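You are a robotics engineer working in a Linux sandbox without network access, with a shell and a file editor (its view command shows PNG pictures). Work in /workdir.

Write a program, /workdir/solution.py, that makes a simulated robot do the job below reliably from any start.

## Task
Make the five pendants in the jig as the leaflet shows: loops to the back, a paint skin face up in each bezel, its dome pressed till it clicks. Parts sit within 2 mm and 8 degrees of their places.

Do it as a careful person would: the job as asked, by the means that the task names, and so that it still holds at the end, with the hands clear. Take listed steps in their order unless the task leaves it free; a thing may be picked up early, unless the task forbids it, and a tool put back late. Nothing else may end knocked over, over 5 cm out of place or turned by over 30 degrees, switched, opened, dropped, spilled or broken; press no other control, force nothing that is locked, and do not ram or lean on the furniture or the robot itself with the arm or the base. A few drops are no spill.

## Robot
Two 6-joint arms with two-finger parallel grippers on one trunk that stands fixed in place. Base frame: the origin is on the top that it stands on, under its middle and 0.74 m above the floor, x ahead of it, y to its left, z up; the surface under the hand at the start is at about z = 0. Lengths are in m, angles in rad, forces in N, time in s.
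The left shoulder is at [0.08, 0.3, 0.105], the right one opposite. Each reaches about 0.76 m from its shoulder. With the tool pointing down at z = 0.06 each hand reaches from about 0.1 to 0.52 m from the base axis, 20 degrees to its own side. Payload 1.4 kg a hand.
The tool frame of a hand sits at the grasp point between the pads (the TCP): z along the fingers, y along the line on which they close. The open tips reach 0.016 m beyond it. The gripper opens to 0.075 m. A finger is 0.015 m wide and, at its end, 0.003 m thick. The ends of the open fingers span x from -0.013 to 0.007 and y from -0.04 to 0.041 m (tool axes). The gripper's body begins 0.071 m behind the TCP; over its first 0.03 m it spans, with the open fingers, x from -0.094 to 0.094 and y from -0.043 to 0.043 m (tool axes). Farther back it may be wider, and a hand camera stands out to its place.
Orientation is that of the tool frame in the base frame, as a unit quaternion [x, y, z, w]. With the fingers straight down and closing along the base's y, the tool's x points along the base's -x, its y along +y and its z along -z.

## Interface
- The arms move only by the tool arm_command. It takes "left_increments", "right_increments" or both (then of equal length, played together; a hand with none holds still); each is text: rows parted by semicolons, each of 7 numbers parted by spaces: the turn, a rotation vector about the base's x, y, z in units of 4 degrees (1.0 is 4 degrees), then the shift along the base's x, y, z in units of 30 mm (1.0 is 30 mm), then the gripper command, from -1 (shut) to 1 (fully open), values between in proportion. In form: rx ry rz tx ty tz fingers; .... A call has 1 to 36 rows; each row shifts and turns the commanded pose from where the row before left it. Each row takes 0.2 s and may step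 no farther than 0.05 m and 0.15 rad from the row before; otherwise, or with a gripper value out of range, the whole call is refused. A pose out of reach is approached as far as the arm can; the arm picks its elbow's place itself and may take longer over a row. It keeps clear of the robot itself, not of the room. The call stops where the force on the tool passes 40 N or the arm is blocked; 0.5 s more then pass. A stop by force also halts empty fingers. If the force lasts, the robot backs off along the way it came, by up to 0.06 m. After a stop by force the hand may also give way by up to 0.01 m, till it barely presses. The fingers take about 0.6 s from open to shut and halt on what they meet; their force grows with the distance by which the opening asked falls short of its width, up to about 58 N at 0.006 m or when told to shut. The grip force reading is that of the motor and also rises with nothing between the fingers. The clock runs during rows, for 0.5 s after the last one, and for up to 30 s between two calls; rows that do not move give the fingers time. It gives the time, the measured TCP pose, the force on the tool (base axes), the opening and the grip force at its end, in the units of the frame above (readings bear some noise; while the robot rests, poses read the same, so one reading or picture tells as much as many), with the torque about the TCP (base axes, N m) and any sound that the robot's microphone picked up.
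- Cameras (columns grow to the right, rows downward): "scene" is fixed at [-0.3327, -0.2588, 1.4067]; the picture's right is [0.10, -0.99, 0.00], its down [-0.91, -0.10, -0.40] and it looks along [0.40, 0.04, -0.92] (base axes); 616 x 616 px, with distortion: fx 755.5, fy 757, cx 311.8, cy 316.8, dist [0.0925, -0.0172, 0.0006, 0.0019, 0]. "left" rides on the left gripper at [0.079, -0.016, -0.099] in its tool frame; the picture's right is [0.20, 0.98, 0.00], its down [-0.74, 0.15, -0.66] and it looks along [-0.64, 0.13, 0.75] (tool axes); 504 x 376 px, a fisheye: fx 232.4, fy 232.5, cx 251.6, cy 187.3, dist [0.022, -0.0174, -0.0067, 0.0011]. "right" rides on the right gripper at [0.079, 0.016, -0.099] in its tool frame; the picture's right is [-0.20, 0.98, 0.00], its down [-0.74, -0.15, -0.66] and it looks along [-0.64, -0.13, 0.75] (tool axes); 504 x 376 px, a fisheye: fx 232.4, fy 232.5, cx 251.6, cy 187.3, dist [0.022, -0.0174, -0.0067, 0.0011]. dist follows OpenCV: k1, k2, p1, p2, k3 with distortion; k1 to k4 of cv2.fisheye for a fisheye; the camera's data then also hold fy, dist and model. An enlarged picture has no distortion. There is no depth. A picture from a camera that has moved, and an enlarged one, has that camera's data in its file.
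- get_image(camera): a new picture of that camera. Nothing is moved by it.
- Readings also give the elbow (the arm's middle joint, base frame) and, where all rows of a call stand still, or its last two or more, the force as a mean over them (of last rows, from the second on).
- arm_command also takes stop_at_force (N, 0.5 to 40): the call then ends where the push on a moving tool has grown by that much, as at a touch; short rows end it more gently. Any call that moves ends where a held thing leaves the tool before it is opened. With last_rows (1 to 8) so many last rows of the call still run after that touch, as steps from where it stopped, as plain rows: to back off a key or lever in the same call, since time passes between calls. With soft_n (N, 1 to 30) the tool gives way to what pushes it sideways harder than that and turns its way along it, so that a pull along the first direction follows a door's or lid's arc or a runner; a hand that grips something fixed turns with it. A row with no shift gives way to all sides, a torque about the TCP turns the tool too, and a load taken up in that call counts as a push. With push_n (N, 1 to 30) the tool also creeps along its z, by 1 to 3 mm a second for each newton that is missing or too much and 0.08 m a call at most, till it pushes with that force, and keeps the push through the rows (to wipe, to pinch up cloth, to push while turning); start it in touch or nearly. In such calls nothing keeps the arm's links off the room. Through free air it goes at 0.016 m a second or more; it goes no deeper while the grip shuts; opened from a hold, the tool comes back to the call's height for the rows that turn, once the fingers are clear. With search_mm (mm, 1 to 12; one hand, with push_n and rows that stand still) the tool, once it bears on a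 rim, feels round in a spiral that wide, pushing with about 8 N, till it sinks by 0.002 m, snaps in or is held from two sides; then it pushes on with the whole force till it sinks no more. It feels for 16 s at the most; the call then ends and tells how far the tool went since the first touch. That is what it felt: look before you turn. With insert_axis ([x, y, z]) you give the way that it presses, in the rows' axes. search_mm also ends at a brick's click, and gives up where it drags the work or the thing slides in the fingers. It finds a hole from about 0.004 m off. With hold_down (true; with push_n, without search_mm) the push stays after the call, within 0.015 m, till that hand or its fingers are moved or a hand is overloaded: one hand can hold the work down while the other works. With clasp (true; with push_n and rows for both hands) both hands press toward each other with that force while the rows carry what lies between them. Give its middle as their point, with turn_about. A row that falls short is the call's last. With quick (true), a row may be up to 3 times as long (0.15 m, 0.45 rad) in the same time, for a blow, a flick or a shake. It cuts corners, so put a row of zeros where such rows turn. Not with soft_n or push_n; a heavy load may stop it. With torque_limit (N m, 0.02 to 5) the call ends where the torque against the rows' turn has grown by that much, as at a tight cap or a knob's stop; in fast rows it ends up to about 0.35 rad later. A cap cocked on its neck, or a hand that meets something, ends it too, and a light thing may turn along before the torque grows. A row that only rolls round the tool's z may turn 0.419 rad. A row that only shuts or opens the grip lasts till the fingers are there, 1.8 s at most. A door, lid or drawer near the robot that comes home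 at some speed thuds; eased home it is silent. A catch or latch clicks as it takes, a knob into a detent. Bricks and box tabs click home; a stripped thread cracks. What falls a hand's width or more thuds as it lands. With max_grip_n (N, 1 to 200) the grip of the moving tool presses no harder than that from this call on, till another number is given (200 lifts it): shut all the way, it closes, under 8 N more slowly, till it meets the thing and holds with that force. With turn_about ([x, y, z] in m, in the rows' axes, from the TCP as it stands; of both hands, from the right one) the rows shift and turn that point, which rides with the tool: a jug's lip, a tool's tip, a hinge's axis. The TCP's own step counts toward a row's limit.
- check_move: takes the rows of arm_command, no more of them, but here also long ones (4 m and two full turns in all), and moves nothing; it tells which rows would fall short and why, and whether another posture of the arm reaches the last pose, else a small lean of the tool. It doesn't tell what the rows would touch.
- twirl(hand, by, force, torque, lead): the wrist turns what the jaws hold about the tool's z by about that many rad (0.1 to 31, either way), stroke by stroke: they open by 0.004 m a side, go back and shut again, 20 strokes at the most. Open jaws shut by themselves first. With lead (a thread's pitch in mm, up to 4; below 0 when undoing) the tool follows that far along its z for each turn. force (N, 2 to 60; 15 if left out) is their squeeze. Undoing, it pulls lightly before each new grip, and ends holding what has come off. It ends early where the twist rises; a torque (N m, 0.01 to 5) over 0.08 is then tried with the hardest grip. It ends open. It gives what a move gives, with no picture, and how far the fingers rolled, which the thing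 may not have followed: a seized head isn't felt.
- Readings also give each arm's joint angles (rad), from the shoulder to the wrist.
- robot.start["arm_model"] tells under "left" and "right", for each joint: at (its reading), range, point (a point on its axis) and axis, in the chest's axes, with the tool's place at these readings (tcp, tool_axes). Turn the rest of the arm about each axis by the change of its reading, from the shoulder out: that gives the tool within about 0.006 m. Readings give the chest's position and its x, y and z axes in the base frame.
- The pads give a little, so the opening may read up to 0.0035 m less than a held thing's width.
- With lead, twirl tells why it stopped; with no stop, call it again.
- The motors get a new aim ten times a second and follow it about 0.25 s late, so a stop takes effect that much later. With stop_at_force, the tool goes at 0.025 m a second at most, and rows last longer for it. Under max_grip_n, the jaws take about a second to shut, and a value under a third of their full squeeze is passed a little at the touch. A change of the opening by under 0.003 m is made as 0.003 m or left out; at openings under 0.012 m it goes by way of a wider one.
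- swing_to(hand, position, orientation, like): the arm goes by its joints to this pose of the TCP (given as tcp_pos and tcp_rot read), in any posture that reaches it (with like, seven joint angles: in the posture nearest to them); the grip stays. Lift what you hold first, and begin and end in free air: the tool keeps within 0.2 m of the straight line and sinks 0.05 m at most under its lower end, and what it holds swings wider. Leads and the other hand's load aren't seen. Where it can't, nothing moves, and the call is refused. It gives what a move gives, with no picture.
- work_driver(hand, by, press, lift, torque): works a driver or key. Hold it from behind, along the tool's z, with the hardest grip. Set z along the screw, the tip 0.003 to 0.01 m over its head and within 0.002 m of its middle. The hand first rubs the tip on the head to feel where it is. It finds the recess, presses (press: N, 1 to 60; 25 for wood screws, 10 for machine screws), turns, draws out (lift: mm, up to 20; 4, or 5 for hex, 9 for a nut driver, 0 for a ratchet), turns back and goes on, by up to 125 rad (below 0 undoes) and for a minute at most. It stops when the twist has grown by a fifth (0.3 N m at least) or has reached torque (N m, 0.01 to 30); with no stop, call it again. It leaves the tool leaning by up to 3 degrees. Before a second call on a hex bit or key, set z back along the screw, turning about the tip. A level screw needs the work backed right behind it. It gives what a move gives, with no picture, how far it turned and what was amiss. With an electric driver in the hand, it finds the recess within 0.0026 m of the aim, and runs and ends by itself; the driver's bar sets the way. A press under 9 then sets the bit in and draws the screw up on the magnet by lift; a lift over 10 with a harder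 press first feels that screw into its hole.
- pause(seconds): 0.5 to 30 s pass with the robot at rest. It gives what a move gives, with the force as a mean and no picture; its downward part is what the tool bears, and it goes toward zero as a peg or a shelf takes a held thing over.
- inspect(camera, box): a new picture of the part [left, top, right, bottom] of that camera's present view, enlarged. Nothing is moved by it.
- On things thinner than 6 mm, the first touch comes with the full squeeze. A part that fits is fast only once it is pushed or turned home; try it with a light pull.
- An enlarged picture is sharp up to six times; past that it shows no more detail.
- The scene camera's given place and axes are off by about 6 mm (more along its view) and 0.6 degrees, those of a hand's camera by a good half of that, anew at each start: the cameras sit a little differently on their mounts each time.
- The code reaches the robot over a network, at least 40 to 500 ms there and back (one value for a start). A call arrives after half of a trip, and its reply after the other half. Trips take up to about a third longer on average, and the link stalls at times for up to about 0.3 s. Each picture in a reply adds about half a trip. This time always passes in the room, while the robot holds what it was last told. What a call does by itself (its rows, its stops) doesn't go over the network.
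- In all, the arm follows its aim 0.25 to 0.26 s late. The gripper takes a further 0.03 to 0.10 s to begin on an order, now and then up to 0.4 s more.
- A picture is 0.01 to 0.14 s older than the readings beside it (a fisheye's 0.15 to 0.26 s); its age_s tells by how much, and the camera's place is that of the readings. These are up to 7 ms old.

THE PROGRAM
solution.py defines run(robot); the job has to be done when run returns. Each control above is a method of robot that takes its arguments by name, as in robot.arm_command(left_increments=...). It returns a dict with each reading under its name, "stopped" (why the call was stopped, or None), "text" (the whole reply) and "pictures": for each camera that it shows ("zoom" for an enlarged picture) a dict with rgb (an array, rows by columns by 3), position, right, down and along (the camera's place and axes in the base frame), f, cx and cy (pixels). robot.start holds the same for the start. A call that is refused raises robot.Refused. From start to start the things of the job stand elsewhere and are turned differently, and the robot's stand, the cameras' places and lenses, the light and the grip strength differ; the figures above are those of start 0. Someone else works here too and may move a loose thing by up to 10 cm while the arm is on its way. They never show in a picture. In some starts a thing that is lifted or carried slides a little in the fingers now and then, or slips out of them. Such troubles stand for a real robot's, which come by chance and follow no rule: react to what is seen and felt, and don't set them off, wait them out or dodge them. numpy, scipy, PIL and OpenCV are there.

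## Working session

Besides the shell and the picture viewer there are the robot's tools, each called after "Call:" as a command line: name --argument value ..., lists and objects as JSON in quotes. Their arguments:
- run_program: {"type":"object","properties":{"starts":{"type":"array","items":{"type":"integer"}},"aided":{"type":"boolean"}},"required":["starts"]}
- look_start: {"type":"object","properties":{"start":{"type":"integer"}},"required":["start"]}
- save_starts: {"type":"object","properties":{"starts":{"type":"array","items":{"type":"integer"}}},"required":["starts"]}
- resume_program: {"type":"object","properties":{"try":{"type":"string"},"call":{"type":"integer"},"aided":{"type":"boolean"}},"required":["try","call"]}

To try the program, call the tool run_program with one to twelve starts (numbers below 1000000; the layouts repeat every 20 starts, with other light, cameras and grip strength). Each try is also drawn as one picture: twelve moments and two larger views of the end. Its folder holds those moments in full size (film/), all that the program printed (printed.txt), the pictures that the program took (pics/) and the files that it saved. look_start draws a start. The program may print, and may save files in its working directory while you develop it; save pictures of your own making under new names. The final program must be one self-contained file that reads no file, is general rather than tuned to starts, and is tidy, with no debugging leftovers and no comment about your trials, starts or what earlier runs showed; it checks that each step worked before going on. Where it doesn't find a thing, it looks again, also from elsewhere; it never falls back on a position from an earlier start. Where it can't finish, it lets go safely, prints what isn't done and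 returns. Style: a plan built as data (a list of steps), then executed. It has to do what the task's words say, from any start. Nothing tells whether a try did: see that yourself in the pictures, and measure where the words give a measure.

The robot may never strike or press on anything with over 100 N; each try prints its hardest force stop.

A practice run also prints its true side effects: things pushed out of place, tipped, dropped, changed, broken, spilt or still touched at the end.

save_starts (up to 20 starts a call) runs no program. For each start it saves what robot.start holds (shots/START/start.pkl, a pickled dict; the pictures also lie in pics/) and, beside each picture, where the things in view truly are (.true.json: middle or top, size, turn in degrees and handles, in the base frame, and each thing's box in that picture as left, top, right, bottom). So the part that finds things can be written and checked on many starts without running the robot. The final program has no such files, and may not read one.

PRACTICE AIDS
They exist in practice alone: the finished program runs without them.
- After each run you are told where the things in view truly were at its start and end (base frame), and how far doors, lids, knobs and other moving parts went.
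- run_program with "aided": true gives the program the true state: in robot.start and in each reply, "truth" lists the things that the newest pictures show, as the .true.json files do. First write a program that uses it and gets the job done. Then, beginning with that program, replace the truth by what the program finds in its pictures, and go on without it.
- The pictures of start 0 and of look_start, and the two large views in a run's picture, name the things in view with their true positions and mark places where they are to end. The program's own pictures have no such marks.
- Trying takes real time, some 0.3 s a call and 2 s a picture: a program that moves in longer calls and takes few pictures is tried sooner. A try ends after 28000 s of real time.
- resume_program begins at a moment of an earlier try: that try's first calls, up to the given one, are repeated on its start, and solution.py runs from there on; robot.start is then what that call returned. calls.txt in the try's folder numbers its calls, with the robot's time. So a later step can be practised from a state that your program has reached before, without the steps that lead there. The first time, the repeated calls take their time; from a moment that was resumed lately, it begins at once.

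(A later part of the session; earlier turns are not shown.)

Call:
run_program --starts '[31,32,33,34,22,23]'

```text
start 31: the program ran to its end; ended at 776 s after 450 calls; force stops 0; side effects: none; picture: runs/026_start31/film.png
truly, at the start (base frame, m): round bezel middle [0.172, -0.139, 0.02], turned -64.0 degrees; round paint skin middle [0.252, -0.445, 0.016], turned -120.0 degrees; oval bezel middle [0.109, 0.06, 0.02], turned -78.0 degrees; oval paint skin middle [0.197, 0.015, 0.016], turned -77.0 degrees; round bezel middle [0.243, -0.116, 0.02], turned -68.0 degrees; round paint skin middle [0.175, 0.082, 0.016], turned -72.0 degrees; square bezel middle [0.151, -0.072, 0.02], turned -65.0 degrees; square paint skin middle [0.228, -0.511, 0.016], turned -105.0 degrees; square bezel middle [0.13, -0.007, 0.02], turned -84.0 degrees; square paint skin middle [0.218, -0.051, 0.016], turned -62.0 degrees; round glass dome middle [0.159, -0.485, 0.021], turned -118.0 degrees; oval glass dome middle [0.204, -0.576, 0.021], turned -114.0 degrees; round glass dome middle [0.11, -0.616, 0.021], turned -110.0 degrees; square glass dome middle [0.183, -0.419, 0.021], turned -106.0 degrees; square glass dome middle [0.134, -0.55, 0.021], turned -102.0 degrees; dome board middle [0.181, -0.531, 0.008], turned -110.0 degrees
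truly, at the end (base frame, m): round bezel middle [0.235, -0.216, 0.021], turned -90.0 degrees; round paint skin middle [0.23, -0.216, 0.019], turned -121.0 degrees; oval bezel middle [0.235, -0.28, 0.021], turned -88.0 degrees; oval paint skin middle [0.231, -0.28, 0.019], turned -89.0 degrees; round bezel middle [0.235, -0.344, 0.021], turned -91.0 degrees; round paint skin middle [0.231, -0.344, 0.019], turned -56.0 degrees; square bezel middle [0.297, -0.246, 0.021], turned -90.0 degrees; square paint skin middle [0.293, -0.247, 0.019], turned -90.0 degrees; square bezel middle [0.297, -0.314, 0.021], turned -89.0 degrees; square paint skin middle [0.292, -0.314, 0.019], turned -89.0 degrees; round glass dome middle [0.231, -0.344, 0.027], turned -118.0 degrees; oval glass dome middle [0.231, -0.28, 0.027], turned -89.0 degrees; round glass dome middle [0.231, -0.216, 0.027], turned -110.0 degrees; square glass dome middle [0.293, -0.246, 0.027], turned -90.0 degrees; square glass dome middle [0.293, -0.314, 0.027], turned -90.0 degrees; leaflet middle [0.474, -0.368, 0.133], turned -90.0 degrees

start 32: the program ran to its end; ended at 922 s after 510 calls; force stops 0; side effects: none; picture: runs/026_start32/film.png
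truly, at the start (base frame, m): round bezel middle [0.175, -0.075, 0.02], turned -80.0 degrees; round paint skin middle [0.22, -0.451, 0.016], turned -71.0 degrees; oval bezel middle [0.167, 0.134, 0.02], turned -94.0 degrees; oval paint skin middle [0.24, 0.067, 0.016], turned -93.0 degrees; round bezel middle [0.249, -0.073, 0.02], turned -84.0 degrees; round paint skin middle [0.237, 0.137, 0.016], turned -88.0 degrees; square bezel middle [0.172, -0.005, 0.02], turned -81.0 degrees; square paint skin middle [0.254, -0.512, 0.016], turned -56.0 degrees; square bezel middle [0.17, 0.063, 0.02], turned -100.0 degrees; square paint skin middle [0.242, -0.003, 0.016], turned -78.0 degrees; round glass dome middle [0.19, -0.548, 0.021], turned -69.0 degrees; oval glass dome middle [0.289, -0.573, 0.021], turned -65.0 degrees; round glass dome middle [0.259, -0.67, 0.021], turned -61.0 degrees; square glass dome middle [0.156, -0.487, 0.021], turned -57.0 degrees; square glass dome middle [0.224, -0.609, 0.021], turned -53.0 degrees; leaflet middle [0.507, -0.183, 0.133], turned -96.0 degrees
truly, at the end (base frame, m): round bezel middle [0.234, -0.216, 0.021], turned -91.0 degrees; round paint skin middle [0.231, -0.216, 0.019], turned -71.0 degrees; oval bezel middle [0.235, -0.28, 0.021], turned -90.0 degrees; oval paint skin middle [0.231, -0.281, 0.019], turned -91.0 degrees; round bezel middle [0.235, -0.344, 0.021], turned -90.0 degrees; round paint skin middle [0.23, -0.345, 0.019], turned -42.0 degrees; square bezel middle [0.297, -0.246, 0.021], turned -90.0 degrees; square paint skin middle [0.292, -0.247, 0.019], turned -90.0 degrees; square bezel middle [0.297, -0.314, 0.021], turned -90.0 degrees; square paint skin middle [0.292, -0.314, 0.019], turned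 -89.0 degrees; round glass dome middle [0.23, -0.344, 0.027], turned -67.0 degrees; oval glass dome middle [0.231, -0.28, 0.027], turned -90.0 degrees; round glass dome middle [0.23, -0.216, 0.027], turned -16.0 degrees; square glass dome middle [0.292, -0.246, 0.027], turned -90.0 degrees; square glass dome middle [0.293, -0.314, 0.027], turned -89.0 degrees; leaflet middle [0.507, -0.183, 0.133], turned -96.0 degrees

start 33: the program ran to its end; ended at 1396 s after 631 calls; force stops 0; side effects: none; picture: runs/026_start33/film.png
truly, at the start (base frame, m): round bezel middle [0.212, -0.109, 0.02], turned -81.0 degrees; round paint skin middle [0.28, -0.468, 0.016], turned -118.0 degrees; oval bezel middle [0.21, 0.1, 0.02], turned -95.0 degrees; oval paint skin middle [0.281, 0.031, 0.016], turned -94.0 degrees; round bezel middle [0.286, -0.108, 0.02], turned -85.0 degrees; round paint skin middle [0.28, 0.101, 0.016], turned -89.0 degrees; square bezel middle [0.211, -0.039, 0.02], turned -82.0 degrees; square paint skin middle [0.259, -0.534, 0.016], turned -103.0 degrees; square bezel middle [0.211, 0.03, 0.02], turned -101.0 degrees; square paint skin middle [0.281, -0.039, 0.016], turned -79.0 degrees; round glass dome middle [0.188, -0.512, 0.021], turned -116.0 degrees; oval glass dome middle [0.237, -0.601, 0.021], turned -112.0 degrees; round glass dome middle [0.146, -0.645, 0.021], turned -108.0 degrees; square glass dome middle [0.21, -0.445, 0.021], turned -104.0 degrees; square glass dome middle [0.167, -0.578, 0.021], turned -100.0 degrees; leaflet middle [0.486, -0.341, 0.133], turned -96.0 degrees
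truly, at the end (base frame, m): round bezel middle [0.235, -0.216, 0.021], turned -91.0 degrees; round paint skin middle [0.231, -0.216, 0.019], turned -119.0 degrees; oval bezel middle [0.235, -0.28, 0.021], turned -91.0 degrees; oval paint skin middle [0.231, -0.28, 0.019], turned -92.0 degrees; round bezel middle [0.235, -0.345, 0.023], turned 74.0 degrees; round paint skin middle [0.28, 0.101, 0.016], turned -89.0 degrees; square bezel middle [0.297, -0.246, 0.021], turned -90.0 degrees; square paint skin middle [0.293, -0.246, 0.019], turned -91.0 degrees; square bezel middle [0.297, -0.314, 0.021], turned -89.0 degrees; square paint skin middle [0.292, -0.314, 0.019], turned -90.0 degrees; round glass dome middle [0.188, -0.512, 0.021], turned -116.0 degrees; oval glass dome middle [0.23, -0.28, 0.027], turned -90.0 degrees; round glass dome middle [0.231, -0.216, 0.027], turned -108.0 degrees; square glass dome middle [0.293, -0.314, 0.027], turned -89.0 degrees; square glass dome middle [0.293, -0.246, 0.027], turned -91.0 degrees; leaflet middle [0.486, -0.341, 0.133], turned -96.0 degrees
To seat the silver round bezel: the right arm was halted: stopped in row 7 (right hand): the held th
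To seat the silver round bezel: the silver round bezel did not come to rest in its seat.
To seat the silver round bezel: the silver round bezel is not where it was.
To seat the silver round bezel: the silver round bezel is not where it was.
To seat the silver round bezel: the fingers meet something wider than the silver round bezel.
To seat the silver round bezel: the silver round bezel did not come to rest in its seat.
To seat the silver round bezel: the silver round bezel is nowhere to be seen.
To seat the silver round bezel: the silver round bezel is nowhere to be seen.
Not done: seat the silver round bezel.
Not done: seat the blue round skin.
Not done: seat the clear round dome.
Not done: press the clear round dome.
Not done: check the silver round bezel.

start 34: the program ran to its end; ended at 1032 s after 555 calls; force stops 0; side effects: none; picture: runs/026_start34/film.png
truly, at the start (base frame, m): round bezel middle [0.136, -0.075, 0.02], turned -87.0 degrees; round paint skin middle [0.306, -0.462, 0.016], turned -107.0 degrees; oval bezel middle [0.153, 0.133, 0.02], turned -101.0 degrees; oval paint skin middle [0.217, 0.058, 0.016], turned -100.0 degrees; round bezel middle [0.21, -0.081, 0.02], turned -91.0 degrees; round paint skin middle [0.222, 0.128, 0.016], turned -95.0 degrees; square bezel middle [0.141, -0.005, 0.02], turned -88.0 degrees; square paint skin middle [0.297, -0.531, 0.016], turned -92.0 degrees; square bezel middle [0.147, 0.063, 0.02], turned -107.0 degrees; square paint skin middle [0.211, -0.011, 0.016], turned -85.0 degrees; round glass dome middle [0.224, -0.522, 0.021], turned -105.0 degrees; oval glass dome middle [0.288, -0.6, 0.021], turned -101.0 degrees; round glass dome middle [0.206, -0.661, 0.021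], turned -97.0 degrees; square glass dome middle [0.232, -0.452, 0.021], turned -93.0 degrees; square glass dome middle [0.215, -0.591, 0.021], turned -89.0 degrees; leaflet middle [0.507, -0.322, 0.133], turned -93.0 degrees
truly, at the end (base frame, m): round bezel middle [0.235, -0.216, 0.021], turned -90.0 degrees; round paint skin middle [0.23, -0.216, 0.019], turned -101.0 degrees; oval bezel middle [0.235, -0.28, 0.021], turned -90.0 degrees; oval paint skin middle [0.23, -0.28, 0.019], turned -90.0 degrees; round bezel middle [0.235, -0.344, 0.021], turned -90.0 degrees; round paint skin middle [0.23, -0.344, 0.019], turned -138.0 degrees; square bezel middle [0.297, -0.246, 0.021], turned -91.0 degrees; square paint skin middle [0.292, -0.246, 0.019], turned -91.0 degrees; square bezel middle [0.297, -0.314, 0.021], turned -90.0 degrees; square paint skin middle [0.292, -0.314, 0.019], turned 90.0 degrees; round glass dome middle [0.23, -0.344, 0.027], turned -105.0 degrees; oval glass dome middle [0.231, -0.28, 0.027], turned -90.0 degrees; round glass dome middle [0.231, -0.216, 0.027], turned -97.0 degrees; square glass dome middle [0.293, -0.246, 0.027], turned -91.0 degrees; square glass dome middle [0.293, -0.314, 0.027], turned -87.0 degrees; leaflet middle [0.507, -0.322, 0.133], turned -93.0 degrees
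To seat the silver square bezel: the right arm was halted: stopped in row 6 (right hand): the held t
To seat the gold square bezel: the right arm was halted: stopped in row 8 (right hand): the held thi
To seat the pink round skin: the right arm was halted: stopped in row 16 (right hand): the held thin

start 22: the program ran to its end; ended at 839 s after 470 calls; force stops 0; side effects: none; picture: runs/026_start22/film.png
truly, at the start (base frame, m): round bezel middle [0.167, 0.409, 0.02], turned -63.0 degrees; round paint skin middle [0.234, 0.047, 0.016], turned -112.0 degrees; oval bezel middle [0.098, 0.606, 0.02], turned -77.0 degrees; oval paint skin middle [0.187, 0.564, 0.016], turned -76.0 degrees; round bezel middle [0.237, 0.433, 0.02], turned -67.0 degrees; round paint skin middle [0.164, 0.63, 0.016], turned -71.0 degrees; square bezel middle [0.144, 0.475, 0.02], turned -64.0 degrees; square paint skin middle [0.219, -0.022, 0.016], turned -97.0 degrees; square bezel middle [0.121, 0.54, 0.02], turned -83.0 degrees; square paint skin middle [0.21, 0.498, 0.016], turned -61.0 degrees; round glass dome middle [0.147, -0.006, 0.021], turned -110.0 degrees; oval glass dome middle [0.204, -0.09, 0.021], turned -106.0 degrees; round glass dome middle [0.117, -0.143, 0.021], turned -102.0 degrees; square glass dome middle [0.162, 0.063, 0.021], turned -98.0 degrees; square glass dome middle [0.132, -0.074, 0.021], turned -94.0 degrees; leaflet middle [0.515, 0.315, 0.133], turned -96.0 degrees
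truly, at the end (base frame, m): round bezel middle [0.235, 0.284, 0.021], turned -91.0 degrees; round paint skin middle [0.231, 0.284, 0.019], turned -113.0 degrees; oval bezel middle [0.235, 0.22, 0.021], turned -91.0 degrees; oval paint skin middle [0.23, 0.219, 0.019], turned -92.0 degrees; round bezel middle [0.235, 0.156, 0.021], turned -88.0 degrees; round paint skin middle [0.231, 0.156, 0.019], turned -69.0 degrees; square bezel middle [0.297, 0.254, 0.021], turned -90.0 degrees; square paint skin middle [0.292, 0.254, 0.019], turned -90.0 degrees; square bezel middle [0.297, 0.186, 0.021], turned -89.0 degrees; square paint skin middle [0.293, 0.187, 0.019], turned -90.0 degrees; round glass dome middle [0.231, 0.156, 0.027], turned -108.0 degrees; oval glass dome middle [0.231, 0.22, 0.027], turned -93.0 degrees; round glass dome middle [0.231, 0.284, 0.027], turned -14.0 degrees; square glass dome middle [0.293, 0.186, 0.027], turned -89.0 degrees; square glass dome middle [0.293, 0.254, 0.027], turned -90.0 degrees; leaflet middle [0.515, 0.315, 0.133], turned -96.0 degrees

start 23: the program ran to its end; ended at 1079 s after 539 calls; force stops 0; side effects: none; picture: runs/026_start23/film.png
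truly, at the start (base frame, m): round bezel middle [0.185, 0.155, 0.02], turned -85.0 degrees; round paint skin middle [0.274, -0.234, 0.016], turned -103.0 degrees; oval bezel middle [0.194, 0.364, 0.02], turned -99.0 degrees; oval paint skin middle [0.261, 0.291, 0.016], turned -98.0 degrees; round bezel middle [0.259, 0.152, 0.02], turned -89.0 degrees; round paint skin middle [0.264, 0.361, 0.016], turned -93.0 degrees; square bezel middle [0.188, 0.225, 0.02], turned -86.0 degrees; square paint skin middle [0.271, -0.304, 0.016], turned -88.0 degrees; square bezel middle [0.191, 0.294, 0.02], turned -105.0 degrees; square paint skin middle [0.258, 0.222, 0.016], turned -83.0 degrees; round glass dome middle [0.197, -0.301, 0.021], turned -101.0 degrees; oval glass dome middle [0.267, -0.374, 0.021], turned -97.0 degrees; round glass dome middle [0.19, -0.44, 0.021], turned -93.0 degrees; square glass dome middle [0.2, -0.231, 0.021], turned -89.0 degrees; square glass dome middle [0.194, -0.37, 0.021], turned -85.0 degrees; dome board middle [0.232, -0.337, 0.008], turned -93.0 degrees
truly, at the end (base frame, m): round bezel middle [0.234, 0.034, 0.021], turned -90.0 degrees; round paint skin middle [0.23, 0.034, 0.019], turned -99.0 degrees; oval bezel middle [0.235, -0.03, 0.021], turned -89.0 degrees; oval paint skin middle [0.231, -0.03, 0.019], turned -91.0 degrees; round bezel middle [0.235, -0.094, 0.021], turned -88.0 degrees; round paint skin middle [0.231, -0.094, 0.019], turned -149.0 degrees; square bezel middle [0.297, 0.004, 0.021], turned -91.0 degrees; square paint skin middle [0.292, 0.004, 0.019], turned -89.0 degrees; square bezel middle [0.297, -0.064, 0.021], turned -91.0 degrees; square paint skin middle [0.292, -0.064, 0.019], turned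 -90.0 degrees; round glass dome middle [0.23, 0.034, 0.027], turned -71.0 degrees; oval glass dome middle [0.231, -0.03, 0.027], turned -89.0 degrees; round glass dome middle [0.23, -0.094, 0.027], turned -90.0 degrees; square glass dome middle [0.292, 0.004, 0.027], turned -91.0 degrees; square glass dome middle [0.293, -0.064, 0.027], turned -1.0 degrees; dome board middle [0.232, -0.337, 0.008], turned -93.0 degrees
To seat the green oval skin: the left arm was halted: stopped in row 18 (left hand): the held thing
```

```bash
cd /workdir; python3 dev/digest.py 026 -q | cut -c1-140 | head -60
```

```text
##### 026_start22 lowers 129 relays 0
##### 026_start23 lowers 153 relays 2
   96 choose gold square bezel left turn 0 lean 24 spare 7.0 tips 4.5 cost 2.4 spin 0 POST
   102 choose gold square bezel left turn 0 lean 24 spare 7.0 tips 4.5 cost 2.4 spin 0 POST
   152 within [ -0.1 -0.2 -0.0 | -0.00 1.39 0.59] False (5 misses) put gold square bezel
   256 within [ 0.3 0.3 -0.5 | -1.15 -0.35 -0.96] False (5 misses) put purple square skin
   315 PRINT To seat the green oval skin: the left arm was halted: stopped in row 18 (left hand): the held thing left the tool; the c
##### 026_start31 lowers 115 relays 0
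##### 026_start32 lowers 135 relays 1
##### 026_start33 lowers 121 relays 0
   23 PRINT To seat the silver round bezel: the right arm was halted: stopped in row 7 (right hand): the held thing left the tool; th
   24 == look_over [ 260. -226.]
   27 locate ro-bezel True 0.68/224 x41 [ -8.4 18.5 -52.2 | -82.41 26.46 -13.33] notice_stray tilt 20 z 6.7
   27 noticed silver round bezel [ 273. -140. 7.] -133 notice_stray
   32 locate ro-bezel True 0.60/230 x54 [ 1.0 2.4 -3.6 | -1.30 1.35 -0.63] sight tilt 20 z 6.0
   34 locate ro-bezel True 0.59/232 x15 [ 0.0 0.3 -1.4 | -0.04 -0.28 -0.06] sight tilt 21 z 6.0
   36 locate ro-bezel True 0.59/232 x15 [ 0.1 0.1 0.4 | 0.04 -0.01 -0.13] sight tilt 21 z 5.9
   39 locate ro-bezel True 0.60/199 x16 [ 1.0 -0.7 -0.4 | -0.17 0.26 0.00] pick tilt 19 z 27.0
   42 locate ro-bezel True 0.62/194 x16 [ 0.0 0.3 -3.7 | -0.11 0.10 -0.15] follow tilt 0 z 39.8
   45 locate ro-bezel True 0.63/191 x16 [ 0.1 -0.1 1.4 | 0.04 0.09 -0.15] follow tilt 1 z 27.9
   47 locate ro-bezel True 0.61/187 x16 [ -0.2 -0.1 -1.6 | -0.04 0.00 -0.09] follow tilt 0 z 17.6
   50 locate ro-bezel True 0.62/231 x28 [ -0.2 0.0 7.8 | -0.03 -0.27 -0.45] is_seated tilt 0 z 15.6
   50 -> False [ -0.2 0.0 7.8 | -0.03 -0.27 -0.45]
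   50 PRINT To seat the silver round bezel: the silver round bezel did not come to rest in its seat.
   56 locate ro-bezel True 0.59/230 x28 [ -0.4 0.1 1.2 | -0.27 -0.13 -0.31] is_seated tilt 0 z 15.7
   56 -> False [ -0.4 0.1 9.0 | -0.27 -0.44 -0.31]
   61 locate ro-bezel True 0.59/231 x54 [ 0.5 -0.0 -1.3 | -0.02 0.82 -1.02] sight tilt 0 z 14.7
   64 locate ro-bezel True 0.54/232 x15 [ 0.1 0.1 -0.3 | 0.19 -0.22 0.23] sight tilt 0 z 14.9
   66 locate ro-bezel False 0.50/232 x15 [ -0.1 0.0 0.4 | 0.05 -0.07 -0.27] sight tilt 0 z 14.6
   66 PRINT To seat the silver round bezel: the silver round bezel is not where it was.
   170 locate ro-bezel True 0.60/230 x28 [ -0.3 0.1 1.4 | -0.15 -0.56 -0.33] is_seated tilt 0 z 15.7
   170 -> False [ -0.3 0.1 8.8 | -0.28 -0.40 -0.33]
   175 locate ro-bezel True 0.62/230 x54 [ 0.3 -0.2 0.9 | 0.00 0.67 -0.65] sight tilt 0 z 15.0
   178 locate ro-bezel False 0.50/232 x15 [ -0.0 0.1 -0.1 | 0.27 -0.42 -0.17] sight tilt 0 z 14.8
   178 PRINT To seat the silver round bezel: the silver round bezel is not where it was.
   183 locate ro-bezel True 0.57/230 x28 [ -0.3 0.1 -0.8 | -0.02 -0.67 -0.32] is_seated tilt 0 z 15.7
   183 -> False [ -0.3 0.1 8.9 | -0.28 -0.41 -0.32]
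   189 locate ro-bezel True 0.61/230 x54 [ 0.5 0.3 3.8 | -0.07 0.70 -0.72] sight tilt 0 z 15.0
   192 locate ro-bezel True 0.56/232 x15 [ 0.1 -0.1 -0.6 | -0.05 -0.51 0.01] sight tilt 0 z 15.0
   194 locate ro-bezel True 0.53/232 x15 [ -0.2 0.0 0.0 | 0.41 0.27 0.12] sight tilt 0 z 15.1
   197 PRINT To seat the silver round bezel: the fingers meet something wider than the silver round bezel.
   203 locate ro-bezel True 0.59/230 x28 [ -0.2 0.2 1.3 | -0.32 -0.46 -0.35] is_seated tilt 0 z 15.6
   203 -> False [ -0.2 0.1 13.4 | -0.27 -0.39 -0.35]
   208 locate ro-bezel True 0.61/230 x54 [ 0.2 -0.1 0.9 | 0.08 0.68 -0.78] sight tilt 0 z 14.9
   211 locate ro-bezel True 0.52/232 x15 [ 0.1 0.0 -0.6 | 0.21 -0.51 0.15] sight tilt 0 z 15.0
   213 locate ro-bezel True 0.52/232 x15 [ 0.2 0.1 -0.6 | 0.15 0.10 -0.03] sight tilt 0 z 15.0
   216 locate ro-bezel True 0.57/213 x16 [ 0.5 0.6 2.4 | -0.12 0.44 -0.85] pick tilt 1 z 38.3
   218 locate ro-bezel True 0.56/214 x16 [ 0.0 -0.5 2.1 | 0.12 -0.09 0.18] follow tilt 1 z 40.9
   221 locate ro-bezel True 0.59/212 x16 [ -0.3 -0.1 1.7 | -0.05 -0.15 0.07] follow tilt 1 z 28.3
   223 locate ro-bezel True 0.58/212 x16 [ 0.4 0.4 4.7 | -0.02 0.41 -0.67] follow tilt 0 z 16.4
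   225 locate ro-bezel True 0.57/213 x16 [ 0.1 -0.6 0.9 | 0.21 -0.23 0.36] follow tilt 1 z 18.4
   228 locate ro-bezel False 0.41/231 x28 [ 0.1 -0.0 -15.3 | 0.26 0.23 0.14] is_seated tilt 0 z 16.1
   228 -> False [ 0.0 0.0 0.0 | 0.00 0.00 0.00]
   228 PRINT To seat the silver round bezel: the silver round bezel did not come to rest in its seat.
   233 locate ro-bezel False 0.44/230 x28 [ 0.2 -0.1 -15.9 | 0.22 0.31 0.20] is_seated tilt 0 z 16.2
   233 -> False [ 0.0 0.0 0.0 | 0.00 0.00 0.00]
   233 == look_over [ 230. -345.]
   236 noticed silver round bezel [ 230. -344. 16.] -107 notice_parts
   242 locate ro-bezel False 0.45/229 x54 [ 3.0 -0.5 2.1 | 0.06 0.28 1.70] sight tilt 3 z 17.7
   242 == look_over [ 230. -295.]
```

```bash
cd /workdir; mkdir -p keep/026; cp src/*.py keep/026/; wc -l src/*.py; ls runs | tail -20
```

```text
   92 src/a_head.py
  204 src/b_kit.py
  173 src/c_vision.py
  283 src/d_arm.py
  423 src/e_bench.py
  546 src/f_work.py
   63 src/g_plan.py
 1784 total
022_start15
022_start17
022_start5
023_start1
023_start16
023_start17
023_start19
024_start17
024_start4
024_start7
024_start9
025_start15
025_start4
025_start7
026_start22
026_start23
026_start31
026_start32
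026_start33
026_start34
```

```bash
cd /workdir; cat src/a_head.py src/b_kit.py
```

```text
"""Makes five paint skin pendants in the jig: bezels first, then skins, then domes.

The scene camera finds the jig, the boards and the parts.  Everything finer is
measured by fitting the kit's outlines to enlarged pictures of the hand's camera.
Lengths are in metres and angles in radians; poses are 4 x 4 matrices.
"""
import re
from collections import Counter, deque, namedtuple
from dataclasses import dataclass, field
from functools import cache, partial
from itertools import product

import cv2
import numpy as np
from scipy.ndimage import gaussian_filter1d
from scipy.spatial.transform import Rotation

MM = 0.001
DEG = np.pi / 180
inv = np.linalg.inv


# ------------------------------------------------------------------ poses

def pose(x=0.0, y=0.0, z=0.0, yaw=0.0):
    """A level pose."""
    return twist([0, 0, yaw, x, y, z])


def twist(six):
    """The pose given by a rotation vector and a shift."""
    result = np.eye(4)
    result[:3, :3] = cv2.Rodrigues(np.array(six[:3], float))[0]
    result[:3, 3] = six[3:]
    return result


def untwist(matrix):
    return np.r_[Rotation.from_matrix(matrix[:3, :3]).as_rotvec(), matrix[:3, 3]]


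def frame(axes, origin):
    """The pose with these (nearly square) x, y and z axes."""
    result = np.eye(4)
    left, _, right = np.linalg.svd(np.array(axes, float).T)
    result[:3, :3] = left @ right
    result[:3, 3] = origin
    return result


def apply(matrix, points):
    return np.asarray(points, float) @ matrix[:3, :3].T + matrix[:3, 3]


def yaw_of(matrix):
    return np.arctan2(matrix[1, 0] - matrix[0, 1], matrix[0, 0] + matrix[1, 1])


def tilt_of(matrix):
    return np.arccos(np.clip(matrix[2, 2], -1, 1))


def levelled(matrix, z=None):
    return pose(*matrix[:2, 3], matrix[2, 3] if z is None else z, yaw_of(matrix))


def raised(matrix, height):
    return pose(z=height) @ matrix


def apart(one, other):
    """The level distance between two poses."""
    return np.linalg.norm(one[:2, 3] - other[:2, 3])


def turn_between(one, other):
    return np.linalg.norm(untwist(inv(one) @ other)[:3])


def wrap(angle, period=2 * np.pi):
    return (angle + period / 2) % period - period / 2


def unit(vectors):
    return vectors / (np.linalg.norm(vectors, axis=-1, keepdims=True) + 1e-12)


def spread(tilt=0.0, yaw=0.0, xy=0.0, z=0.0):
    """How far a pose may be off, in its own axes (degrees and millimetres)."""
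    return np.array([tilt * DEG, tilt * DEG, yaw * DEG, xy * MM, xy * MM, z * MM]) + 1e-6



# ------------------------------------------------------------------ the kit

@dataclass(frozen=True)
class Shape:
    """A rounded rectangle: half the sides of its core and the radius round that, in mm."""
    name: str
    core: tuple
    radius: float
    period: float       # the least turn after which it looks the same, 0 for any

    def outline(self, step=1.2):
        """Points of the core's edge, and the way outward from each."""
        points, normals = [], []
        count = max(4, int(np.pi / 2 * self.radius / step))
        for quarter, corner in enumerate(((1, 1), (-1, 1), (-1, -1), (1, -1))):
            corner = np.multiply(corner, self.core)
            angles = (quarter + (np.arange(count) + 0.5) / count) * np.pi / 2
            points += [corner] * count
            normals += list(np.c_[np.cos(angles), np.sin(angles)])
            outward = np.array([np.cos((quarter + 1) * np.pi / 2), np.sin((quarter + 1) * np.pi / 2)])
            length = 2 * self.core[quarter % 2]
            pieces = int(length / step)
            for piece in range(pieces):
                points.append(corner + np.array([-outward[1], outward[0]]) * length * (piece + 0.5) / pieces)
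                normals.append(outward)
        return np.array(points, float), np.array(normals)

    def width(self, turn=0.0):
        """The width between fingers that are turned so far against it, in metres."""
        return 2 * MM * (self.radius + np.abs([np.cos(turn), np.sin(turn)]) @ self.core)


ROUND = Shape("round", (0, 0), 18.0, 0.0)
OVAL = Shape("oval", (0, 6), 15.0, np.pi)
SQUARE = Shape("square", (12, 12), 4.5, np.pi / 2)


class Contour:
    """The silhouette of level rings round a shape, each given as (growth, height) in mm.

    sign is 1 where it is brighter outside, -1 where darker and 0 where that varies;
    facing is 1 for only the stretch toward the eye.  With toward, only the stretch is
    kept that faces that way by more than the cosine cone.
    """

    def __init__(self, shape, rings, sign=0, facing=0, at=(0, 0), step=1.2, toward=None, cone=-0.5):
        core, normals = shape.outline(step)
        if toward is not None:
            kept = normals @ unit(np.array(toward, float)) > cone
            core, normals = core[kept], normals[kept]
        self.outward = np.c_[normals, np.zeros(len(core))]
        self.rings = MM * np.array([np.c_[at + core + (shape.radius + growth) * normals,
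                                          np.full(len(core), height)] for growth, height in rings])
        self.sign, self.facing = sign, facing

    def edges(self, eye):
        rays = self.rings - eye
        slopes = (rays * self.outward).sum(2) / np.maximum(-rays[..., 2], 1e-3)
        kept = np.flatnonzero(self.facing * (slopes[0] + 0.15) <= 0)
        outward = self.outward[kept]
        return (self.rings[slopes.argmax(0)[kept], kept], outward[:, [1, 0, 2]] * [-1, 1, 0],
                outward, np.full(len(kept), self.sign))


class Strokes:
    """Straight edges, each given as (start, end, outward, sign, number of points) in mm."""

    def __init__(self, strokes):
        rows = [(MM * (np.add(start, np.subtract(end, start) * share)), unit(np.subtract(end, start)),
                 outward, sign)
                for start, end, outward, sign, count in strokes
                for share in np.arange(1, count + 1) / (count + 1)]
        self.columns = tuple(np.array(column, float) for column in zip(*rows))

    def edges(self, eye):
        return self.columns


class Model:
    """The edges that a thing shows, the level at which most of them lie, and their extent."""

    def __init__(self, level, radius, *lines):
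        self.level, self.radius, self.lines = level * MM, radius * MM, lines

    def edges(self, eye):
        return tuple(np.concatenate(column) for column in zip(*(line.edges(eye) for line in self.lines)))


WALL = 2.45             # mm that a bezel reaches beyond its skin and dome
FLOOR = 2.0 * MM        # a bezel's floor
HEIGHTS = {"bezel": 9 * MM, "skin": 3 * MM, "dome": 12 * MM}
RIM = HEIGHTS["bezel"]
LOOP = Shape("loop", (0, 0), 4.7, 0.0)
POST = Shape("post", (0, 0), 10.0, 0.0)


@cache
def loop_model(shape):
    at = 0, shape.core[1] + shape.radius + WALL + 3.3
    return Model(7.8, at[1] + LOOP.radius, Contour(LOOP, [(0.1, 7.8)], at=at, step=0.6, toward=(0, 1)),
                 Contour(LOOP, [(-2.47, 7.7)], at=at, step=0.9))


@cache
def part_model(kind, shape):
    radius = np.hypot(*shape.core) + shape.radius
    if kind == "bezel":
        return Model(8, radius + 11, Contour(shape, [(WALL, 9)]), Contour(shape, [(WALL, 0.7)], facing=1),
                     Contour(shape, [(0.6, 8.1)], step=2.4), *loop_model(shape).lines)
    if kind == "skin":
        return Model(3, radius, Contour(shape, [(0, 3)]), Contour(shape, [(0, 0.4)], facing=1, step=2.4))
    cap = [(shape.radius * (np.cos(angle) - 1), 7.2 + 4.8 * np.sin(angle)) for angle in np.linspace(0.1, 1.0, 10)]
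    return Model(4, radius, Contour(shape, [(0, 0), (0, 7.2)] + ([(-3.5, 12)] if shape is SQUARE else cap)))


def hull(shape, growth, low, high):
    """The corners of an upright solid round a shape; growth in mm, low and high in metres."""
    rings = [(growth, low / MM), (growth, high / MM)]
    return Contour(shape, rings, step=4).rings.reshape(-1, 3)


@dataclass(frozen=True)
class Pendant:
    """One pendant of the leaflet, and its nest on the jig (mm to the right and to the back)."""
    nest: tuple
    shape: Shape
    metal: str
    paint: str


LEAFLET = (
    Pendant((-34, 28), SQUARE, "silver", "orange"),
    Pendant((34, 28), SQUARE, "gold", "purple"),
    Pendant((-64, -33.9), ROUND, "gold", "pink"),
    Pendant((0, -33.9), OVAL, "copper", "green"),
    Pendant((64, -33.9), ROUND, "silver", "blue"),
)

# The four fences of a nest: core and radius of their outer edge, its span in degrees,
# and how far behind the nest's middle the mark for the loop lies.
FENCES = {SQUARE: ((11.93, 11.93), 11.8, (0, 90), 22.95),
          ROUND: ((0, 0), 25.15, (23.85, 66.15), 24.37),
          OVAL: ((0.48, 6.44), 21.5, (23.2, 66.9), 27.37)}
FENCE_HEIGHT, FENCE_WIDTH = 4.8 * MM, 2.72 * MM
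JIG_TOP, BOARD_TOP, POST_TOP = 16 * MM, 6 * MM, 15 * MM
JIG_PLATE = Shape("jig", (94, 66), 1.0, np.pi)
BOARD_PLATE = Shape("board", (134, 69), 1.0, np.pi)
POSTS = [(x * MM, y * MM) for x in (-105, -35, 35, 105) for y in (-37, 37)]


def jig_model():
    strokes, marks = [], []
    for pendant in LEAFLET:
        core, radius, span, mark = FENCES[pendant.shape]
        angles = np.linspace(*span, 4) * DEG
        for mirror in ((1, 1, 1), (1, -1, 1), (-1, 1, 1), (-1, -1, 1)):
            middle = np.r_[pendant.nest + np.multiply(core, mirror[:2]), FENCE_HEIGHT / MM]
            rays = np.c_[np.cos(angles), np.sin(angles), 0 * angles] * mirror
            outer, inner = middle + radius * rays, middle + (radius - FENCE_WIDTH / MM) * rays
            strokes += [(outer[k], outer[k + 1], rays[k] + rays[k + 1], -1, 3) for k in range(3)]
            strokes += [(inner[k], inner[k + 1], -rays[k] - rays[k + 1], -1, 2) for k in range(3)]
            strokes += [(outer[end], inner[end], rays[end] - rays[beside], -1, 2)
                        for end, beside in ((0, 1), (3, 2))]
        at = np.add(pendant.nest, (0, mark))
        marks += [Contour(Shape("mark", (0, 0), size, 0.0), [(0, 0)], sign, at=at, step=2)
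                  for size, sign in ((5.03, 1), (4.05, -1))]
    return Model(4, 105, Strokes(strokes), *marks)


JIG = jig_model()
FENCE_POINTS = JIG.lines[0].columns[0]
JIG_AND_PLATE = Model(3, 122, *JIG.lines,
                      Contour(JIG_PLATE, [(0, -JIG_TOP / MM), (0, 0)], step=3))
BOARD = Model(4, 155, Contour(BOARD_PLATE, [(0, 0), (0, BOARD_TOP / MM)], sign=1, step=4))

# The hand's frame has its origin midway between the pads' tips, x along the line on which
# they close, y away from the camera and z up the fingers.  HAND is its pose in the tool's.
HAND = frame([[0, -1, 0], [-1, 0, 0], [0, 0, -1]], [0.0015, 0, 0.0152])
FULL_OPENING = 75 * MM
TIP_HALF_WIDTH = 5.5 * MM


def finger_model(opening):
    strokes = []
    for side in (1, -1):
        def at(x, y, z):
            return side * (x + opening / 2 / MM), y, z
        strokes += [(at(0, -5.35, 0), at(0, 5.48, 0.04), (-side, 0, 0), 1, 8),
                    (at(0, 5.48, 0.04), at(0, 22.7, 20), (-side, 0, 0), 1, 8),
                    (at(2.85, -5.81, 0.3), at(4.96, -5.69, 12), (side, 0, 0), 1, 12),
                    (at(-0.2, -5.35, 0), at(1.1, -5.35, 0), (0, -1, -1), 1, 2),
                    (at(1.2, -5.67, -0.3), at(2.4, -5.67, -0.3), (0, -1, -1), 1, 3)]
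    return Model(0, 45, Strokes(strokes))


def finger_solids(opening):
    """Convex solids that together cover both fingers, in the hand's frame."""
    sections = [(-0.4, 3, -6, 5.5), (14, 5.5, -6, 17.6), (30, 12, -7, 27), (80, 30, -12, 30)]
    return [MM * np.array([(side * (opening / 2 / MM + x), y, z)
                           for z, thick, near, far in sections[k:k + 2]
                           for x in (0, thick) for y in (near, far)])
            for side in (1, -1) for k in range(len(sections) - 1)]
```

```bash
cd /workdir; cat src/c_vision.py
```

```text
# ------------------------------------------------------------------ vision

Fit = namedtuple("Fit", "pose support count")


class Picture:
    """An enlarged (distortion-free) picture, and the camera's pose when it was taken."""

    def __init__(self, data):
        self.rgb = np.ascontiguousarray(data["rgb"], np.float32)
        self.tone = 16 * np.sqrt(self.rgb)
        self.f = float(data["f"])
        self.centre = np.array([data["cx"], data["cy"]], float)
        self.camera = frame([data["right"], data["down"], data["along"]], data["position"])
        self.hidden = np.zeros(self.rgb.shape[:2], np.uint8)
        grain = gaussian_filter1d(cv2.blur(self.tone, (1, 5)), 0.7, axis=1, order=1)
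        self.faint = max(1.0, 3 * np.median(np.sqrt((grain ** 2).mean(2))))     # the least edge that counts

    def project(self, points):
        seen = apply(inv(self.camera), points)
        return self.f * seen[..., :2] / np.maximum(seen[..., 2:], 0.01) + self.centre

    def onto_level(self, pixels, z):
        """Where the rays through these pixels meet the level z."""
        rays = np.c_[(pixels - self.centre) / self.f, np.ones(len(pixels))] @ self.camera[:3, :3].T
        eye = self.camera[:3, 3]
        return eye + rays * ((z - eye[2]) / np.minimum(rays[:, 2:], -0.05))

    def pixel_size(self, point):
        return max(apply(inv(self.camera), point)[2], 0.02) / self.f

    def hide(self, points, margin=3):
        """Leaves what lies behind this convex solid out of later fits."""
        pixels = np.clip(self.project(points), -4000, 4000)
        hull = cv2.convexHull(pixels.round().astype(np.int32))
        cv2.fillConvexPoly(self.hidden, hull, 1)
        cv2.polylines(self.hidden, [hull], True, 1, 2 * margin)

    def shows(self, pixels, border=4):
        height, width = self.hidden.shape
        inside = ((pixels >= border) & (pixels < [width - border, height - border])).all(-1)
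        at = np.where(inside[..., None], pixels, 0).astype(int)
        return inside & (self.hidden[at[..., 1], at[..., 0]] == 0)

    def sample(self, image, pixels):
        pixels = pixels.astype(np.float32)
        return cv2.remap(image, pixels[..., 0], pixels[..., 1], cv2.INTER_LINEAR,
                         borderMode=cv2.BORDER_REPLICATE)

    def colours(self, points):
        """The colours at those of these points that show, relative to the light neutral tones."""
        pixels = self.project(points)
        pixels = pixels[self.shows(pixels)]
        if len(pixels) < 5:
            return None
        flat = self.rgb[::4, ::4].reshape(-1, 3)
        neutral = flat[np.ptp(flat, axis=1) < 0.3 * flat.max(1) + 2]
        grey = neutral.mean(1)
        white = np.median(neutral[grey >= np.percentile(grey, 80)], axis=0)
        return (self.sample(cv2.blur(self.rgb, (3, 3)), pixels[None])[0] + 1) / (white + 1)


def edge_steps(picture, pixels, normals, signs, reach, keep=4):
    """The strongest steps of colour across each expected edge: their offsets and strengths."""
    offsets = np.arange(-np.ceil(reach) - 3, np.ceil(reach) + 3.01, 0.5)
    along = np.c_[-normals[:, 1], normals[:, 0]]
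    line = pixels[:, None] + offsets[None, :, None] * normals[:, None]
    profile = np.mean([picture.sample(picture.tone, line + k * along[:, None])
                       for k in (-2, -1, 0, 1, 2)], axis=0)
    slope = 2 * gaussian_filter1d(profile, 1.4, axis=1, order=1)
    strength = np.where(signs[:, None] == 0, np.sqrt((slope ** 2).mean(2)),
                        signs[:, None] * slope.mean(2))
    before, middle, after = strength[:, 4:-6], strength[:, 5:-5], strength[:, 6:-4]
    peaks = np.where((middle >= before) & (middle > after) & (middle > 0), middle, 0)
    shift = 0.25 * (before - after) / np.minimum(before - 2 * middle + after, -1e-6)
    best = np.argsort(-peaks, axis=1)[:, :keep]
    places = offsets[5:-5] + np.clip(shift, -0.25, 0.25)
    return np.take_along_axis(places, best, 1), np.take_along_axis(peaks, best, 1)


def seen_edges(picture, model, place):
    """The model's edge points that the picture can show: points, pixels, normals and signs."""
    points, along, outward, signs = model.edges(apply(inv(place), picture.camera[:3, 3]))
    pixels = picture.project(apply(place, points))
    tangents = unit(picture.project(apply(place, points + 1e-4 * along)) - pixels)
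    normals = np.c_[-tangents[:, 1], tangents[:, 0]]
    outside = picture.project(apply(place, points + 1e-4 * outward)) - pixels
    normals *= np.where((outside * normals).sum(1) < 0, -1, 1)[:, None]
    shown = picture.shows(pixels)
    return points[shown], pixels[shown], normals[shown], signs[shown]


def fit(picture, model, guess, sigma, reach, start=None):
    """Moves a model from its guessed pose till its edges lie on those of the picture.

    sigma holds the pose near the guess, and reach bounds the search across an edge.
    """
    place = guess if start is None else start
    size = picture.pixel_size(place[:3, 3])
    finest = max(0.5, 0.08 * MM / size)
    width = max(reach / size / 2, finest)
    widths = list(np.geomspace(width, finest, 2 + int(2 * np.log(width / finest)))) + [finest]
    for width in widths:
        points, pixels, normals, signs = seen_edges(picture, model, place)
        if len(points) < 8:
            return Fit(place, 0.0, 0)
        offsets, strengths = edge_steps(picture, pixels, normals, signs, 2.5 * width + 2)
        merit = strengths ** 2 / (strengths ** 2 + picture.faint ** 2)
        merit *= strengths / (strengths[:, :1] + 1e-6)
        noise = width * np.sqrt(max(len(points), 30) / 30)
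        for _ in range(4):
            to_camera = inv(picture.camera) @ place
            seen = apply(to_camera, points)
            now = picture.f * seen[:, :2] / seen[:, 2:] + picture.centre
            misses = offsets + ((pixels - now) * normals).sum(1)[:, None]
            weights = merit * np.exp(-0.5 * (misses / width) ** 2)
            weights /= weights.sum(1, keepdims=True) + 0.15
            pull = np.c_[normals, -(normals * seen[:, :2]).sum(1) / seen[:, 2]]
            pull = (picture.f * pull / seen[:, 2:]) @ to_camera[:3, :3]
            slopes = np.c_[np.cross(points, pull), pull] / noise
            normal = slopes.T @ (slopes * weights.sum(1)[:, None]) + np.diag(sigma ** -2)
            wanted = slopes.T @ (weights * misses).sum(1) / noise
            wanted -= untwist(inv(guess) @ place) / sigma ** 2
            place = place @ twist(np.linalg.solve(normal, wanted))
    agree = (np.abs(misses) < 2.5 * finest) & (strengths > np.maximum(0.4 * strengths[:, :1], picture.faint))
    return Fit(place, float(agree.any(1).mean()), len(points))


def match(picture, model, guess, radius, turns, cell, count=1):
    """The level poses near a guess at which the model's edges agree best with the picture's.

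    The picture is flattened onto the model's level, and the directions of its edges
    are correlated with the model's.  Gives (score, pose) pairs, the best first.
    """
    z = guess[2, 3] + model.level
    half = int(np.ceil((model.radius + 0.012) / cell))
    span = half + int(np.ceil(radius / cell))
    fine = int(np.clip(round(cell / picture.pixel_size(guess[:3, 3])), 1, 3))
    steps = (np.arange((2 * span + 1) * fine) - (fine - 1) / 2) / fine - span
    xs, ys = np.meshgrid(guess[0, 3] + cell * steps, guess[1, 3] + cell * steps)
    pixels = picture.project(np.dstack([xs, ys, np.full_like(xs, z)]))
    size = (2 * span + 1,) * 2
    flat = cv2.resize(picture.sample(picture.tone, pixels), size, interpolation=cv2.INTER_AREA)
    shown = cv2.resize(picture.shows(pixels).astype(np.float32), size, interpolation=cv2.INTER_AREA)
    dx, dy = (cv2.Sobel(flat, cv2.CV_32F, *order, scale=1 / 8) for order in ((1, 0), (0, 1)))
    xx, yy, xy = (dx * dx).mean(2), (dy * dy).mean(2), (dx * dy).mean(2)
    gain = shown / (xx + yy + picture.faint ** 2)
    fields = [cv2.GaussianBlur(part * gain, (0, 0), 0.8) for part in (xx - yy, 2 * xy)]
    best = np.full((2 * (span - half) + 1,) * 2, -1.0, np.float32)
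    best_turn = np.zeros_like(best)
    for turn in turns:
        place = guess @ pose(yaw=turn)
        points, along = model.edges(apply(inv(place), picture.camera[:3, 3]))[:2]
        first, second = (picture.onto_level(picture.project(apply(place, p)), z)[:, :2]
                         for p in (points, points + 1e-4 * along))
        angles = 2 * np.arctan2(*(second - first).T[::-1]) + np.pi
        at = np.clip(((first - guess[:2, 3]) / cell).round().astype(int) + half, 0, 2 * half)
        score = 0
        for field, values in zip(fields, (np.cos(angles), np.sin(angles))):
            kernel = np.zeros((2 * half + 1,) * 2, np.float32)
            np.add.at(kernel, (at[:, 1], at[:, 0]), values / len(values))
            score = score + cv2.matchTemplate(field, kernel, cv2.TM_CCORR)
        best_turn[score > best] = turn
        best = np.maximum(best, score)
    found = []
    for _ in range(count):
        _, score, _, (column, row) = cv2.minMaxLoc(best)
        shift = cell * (np.array([column, row]) - (span - half))
        found.append((score, pose(*shift) @ guess @ pose(yaw=best_turn[row, column])))
        cv2.circle(best, (column, row), int(0.008 / cell) + 1, -1.0, -1)
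    return found
```

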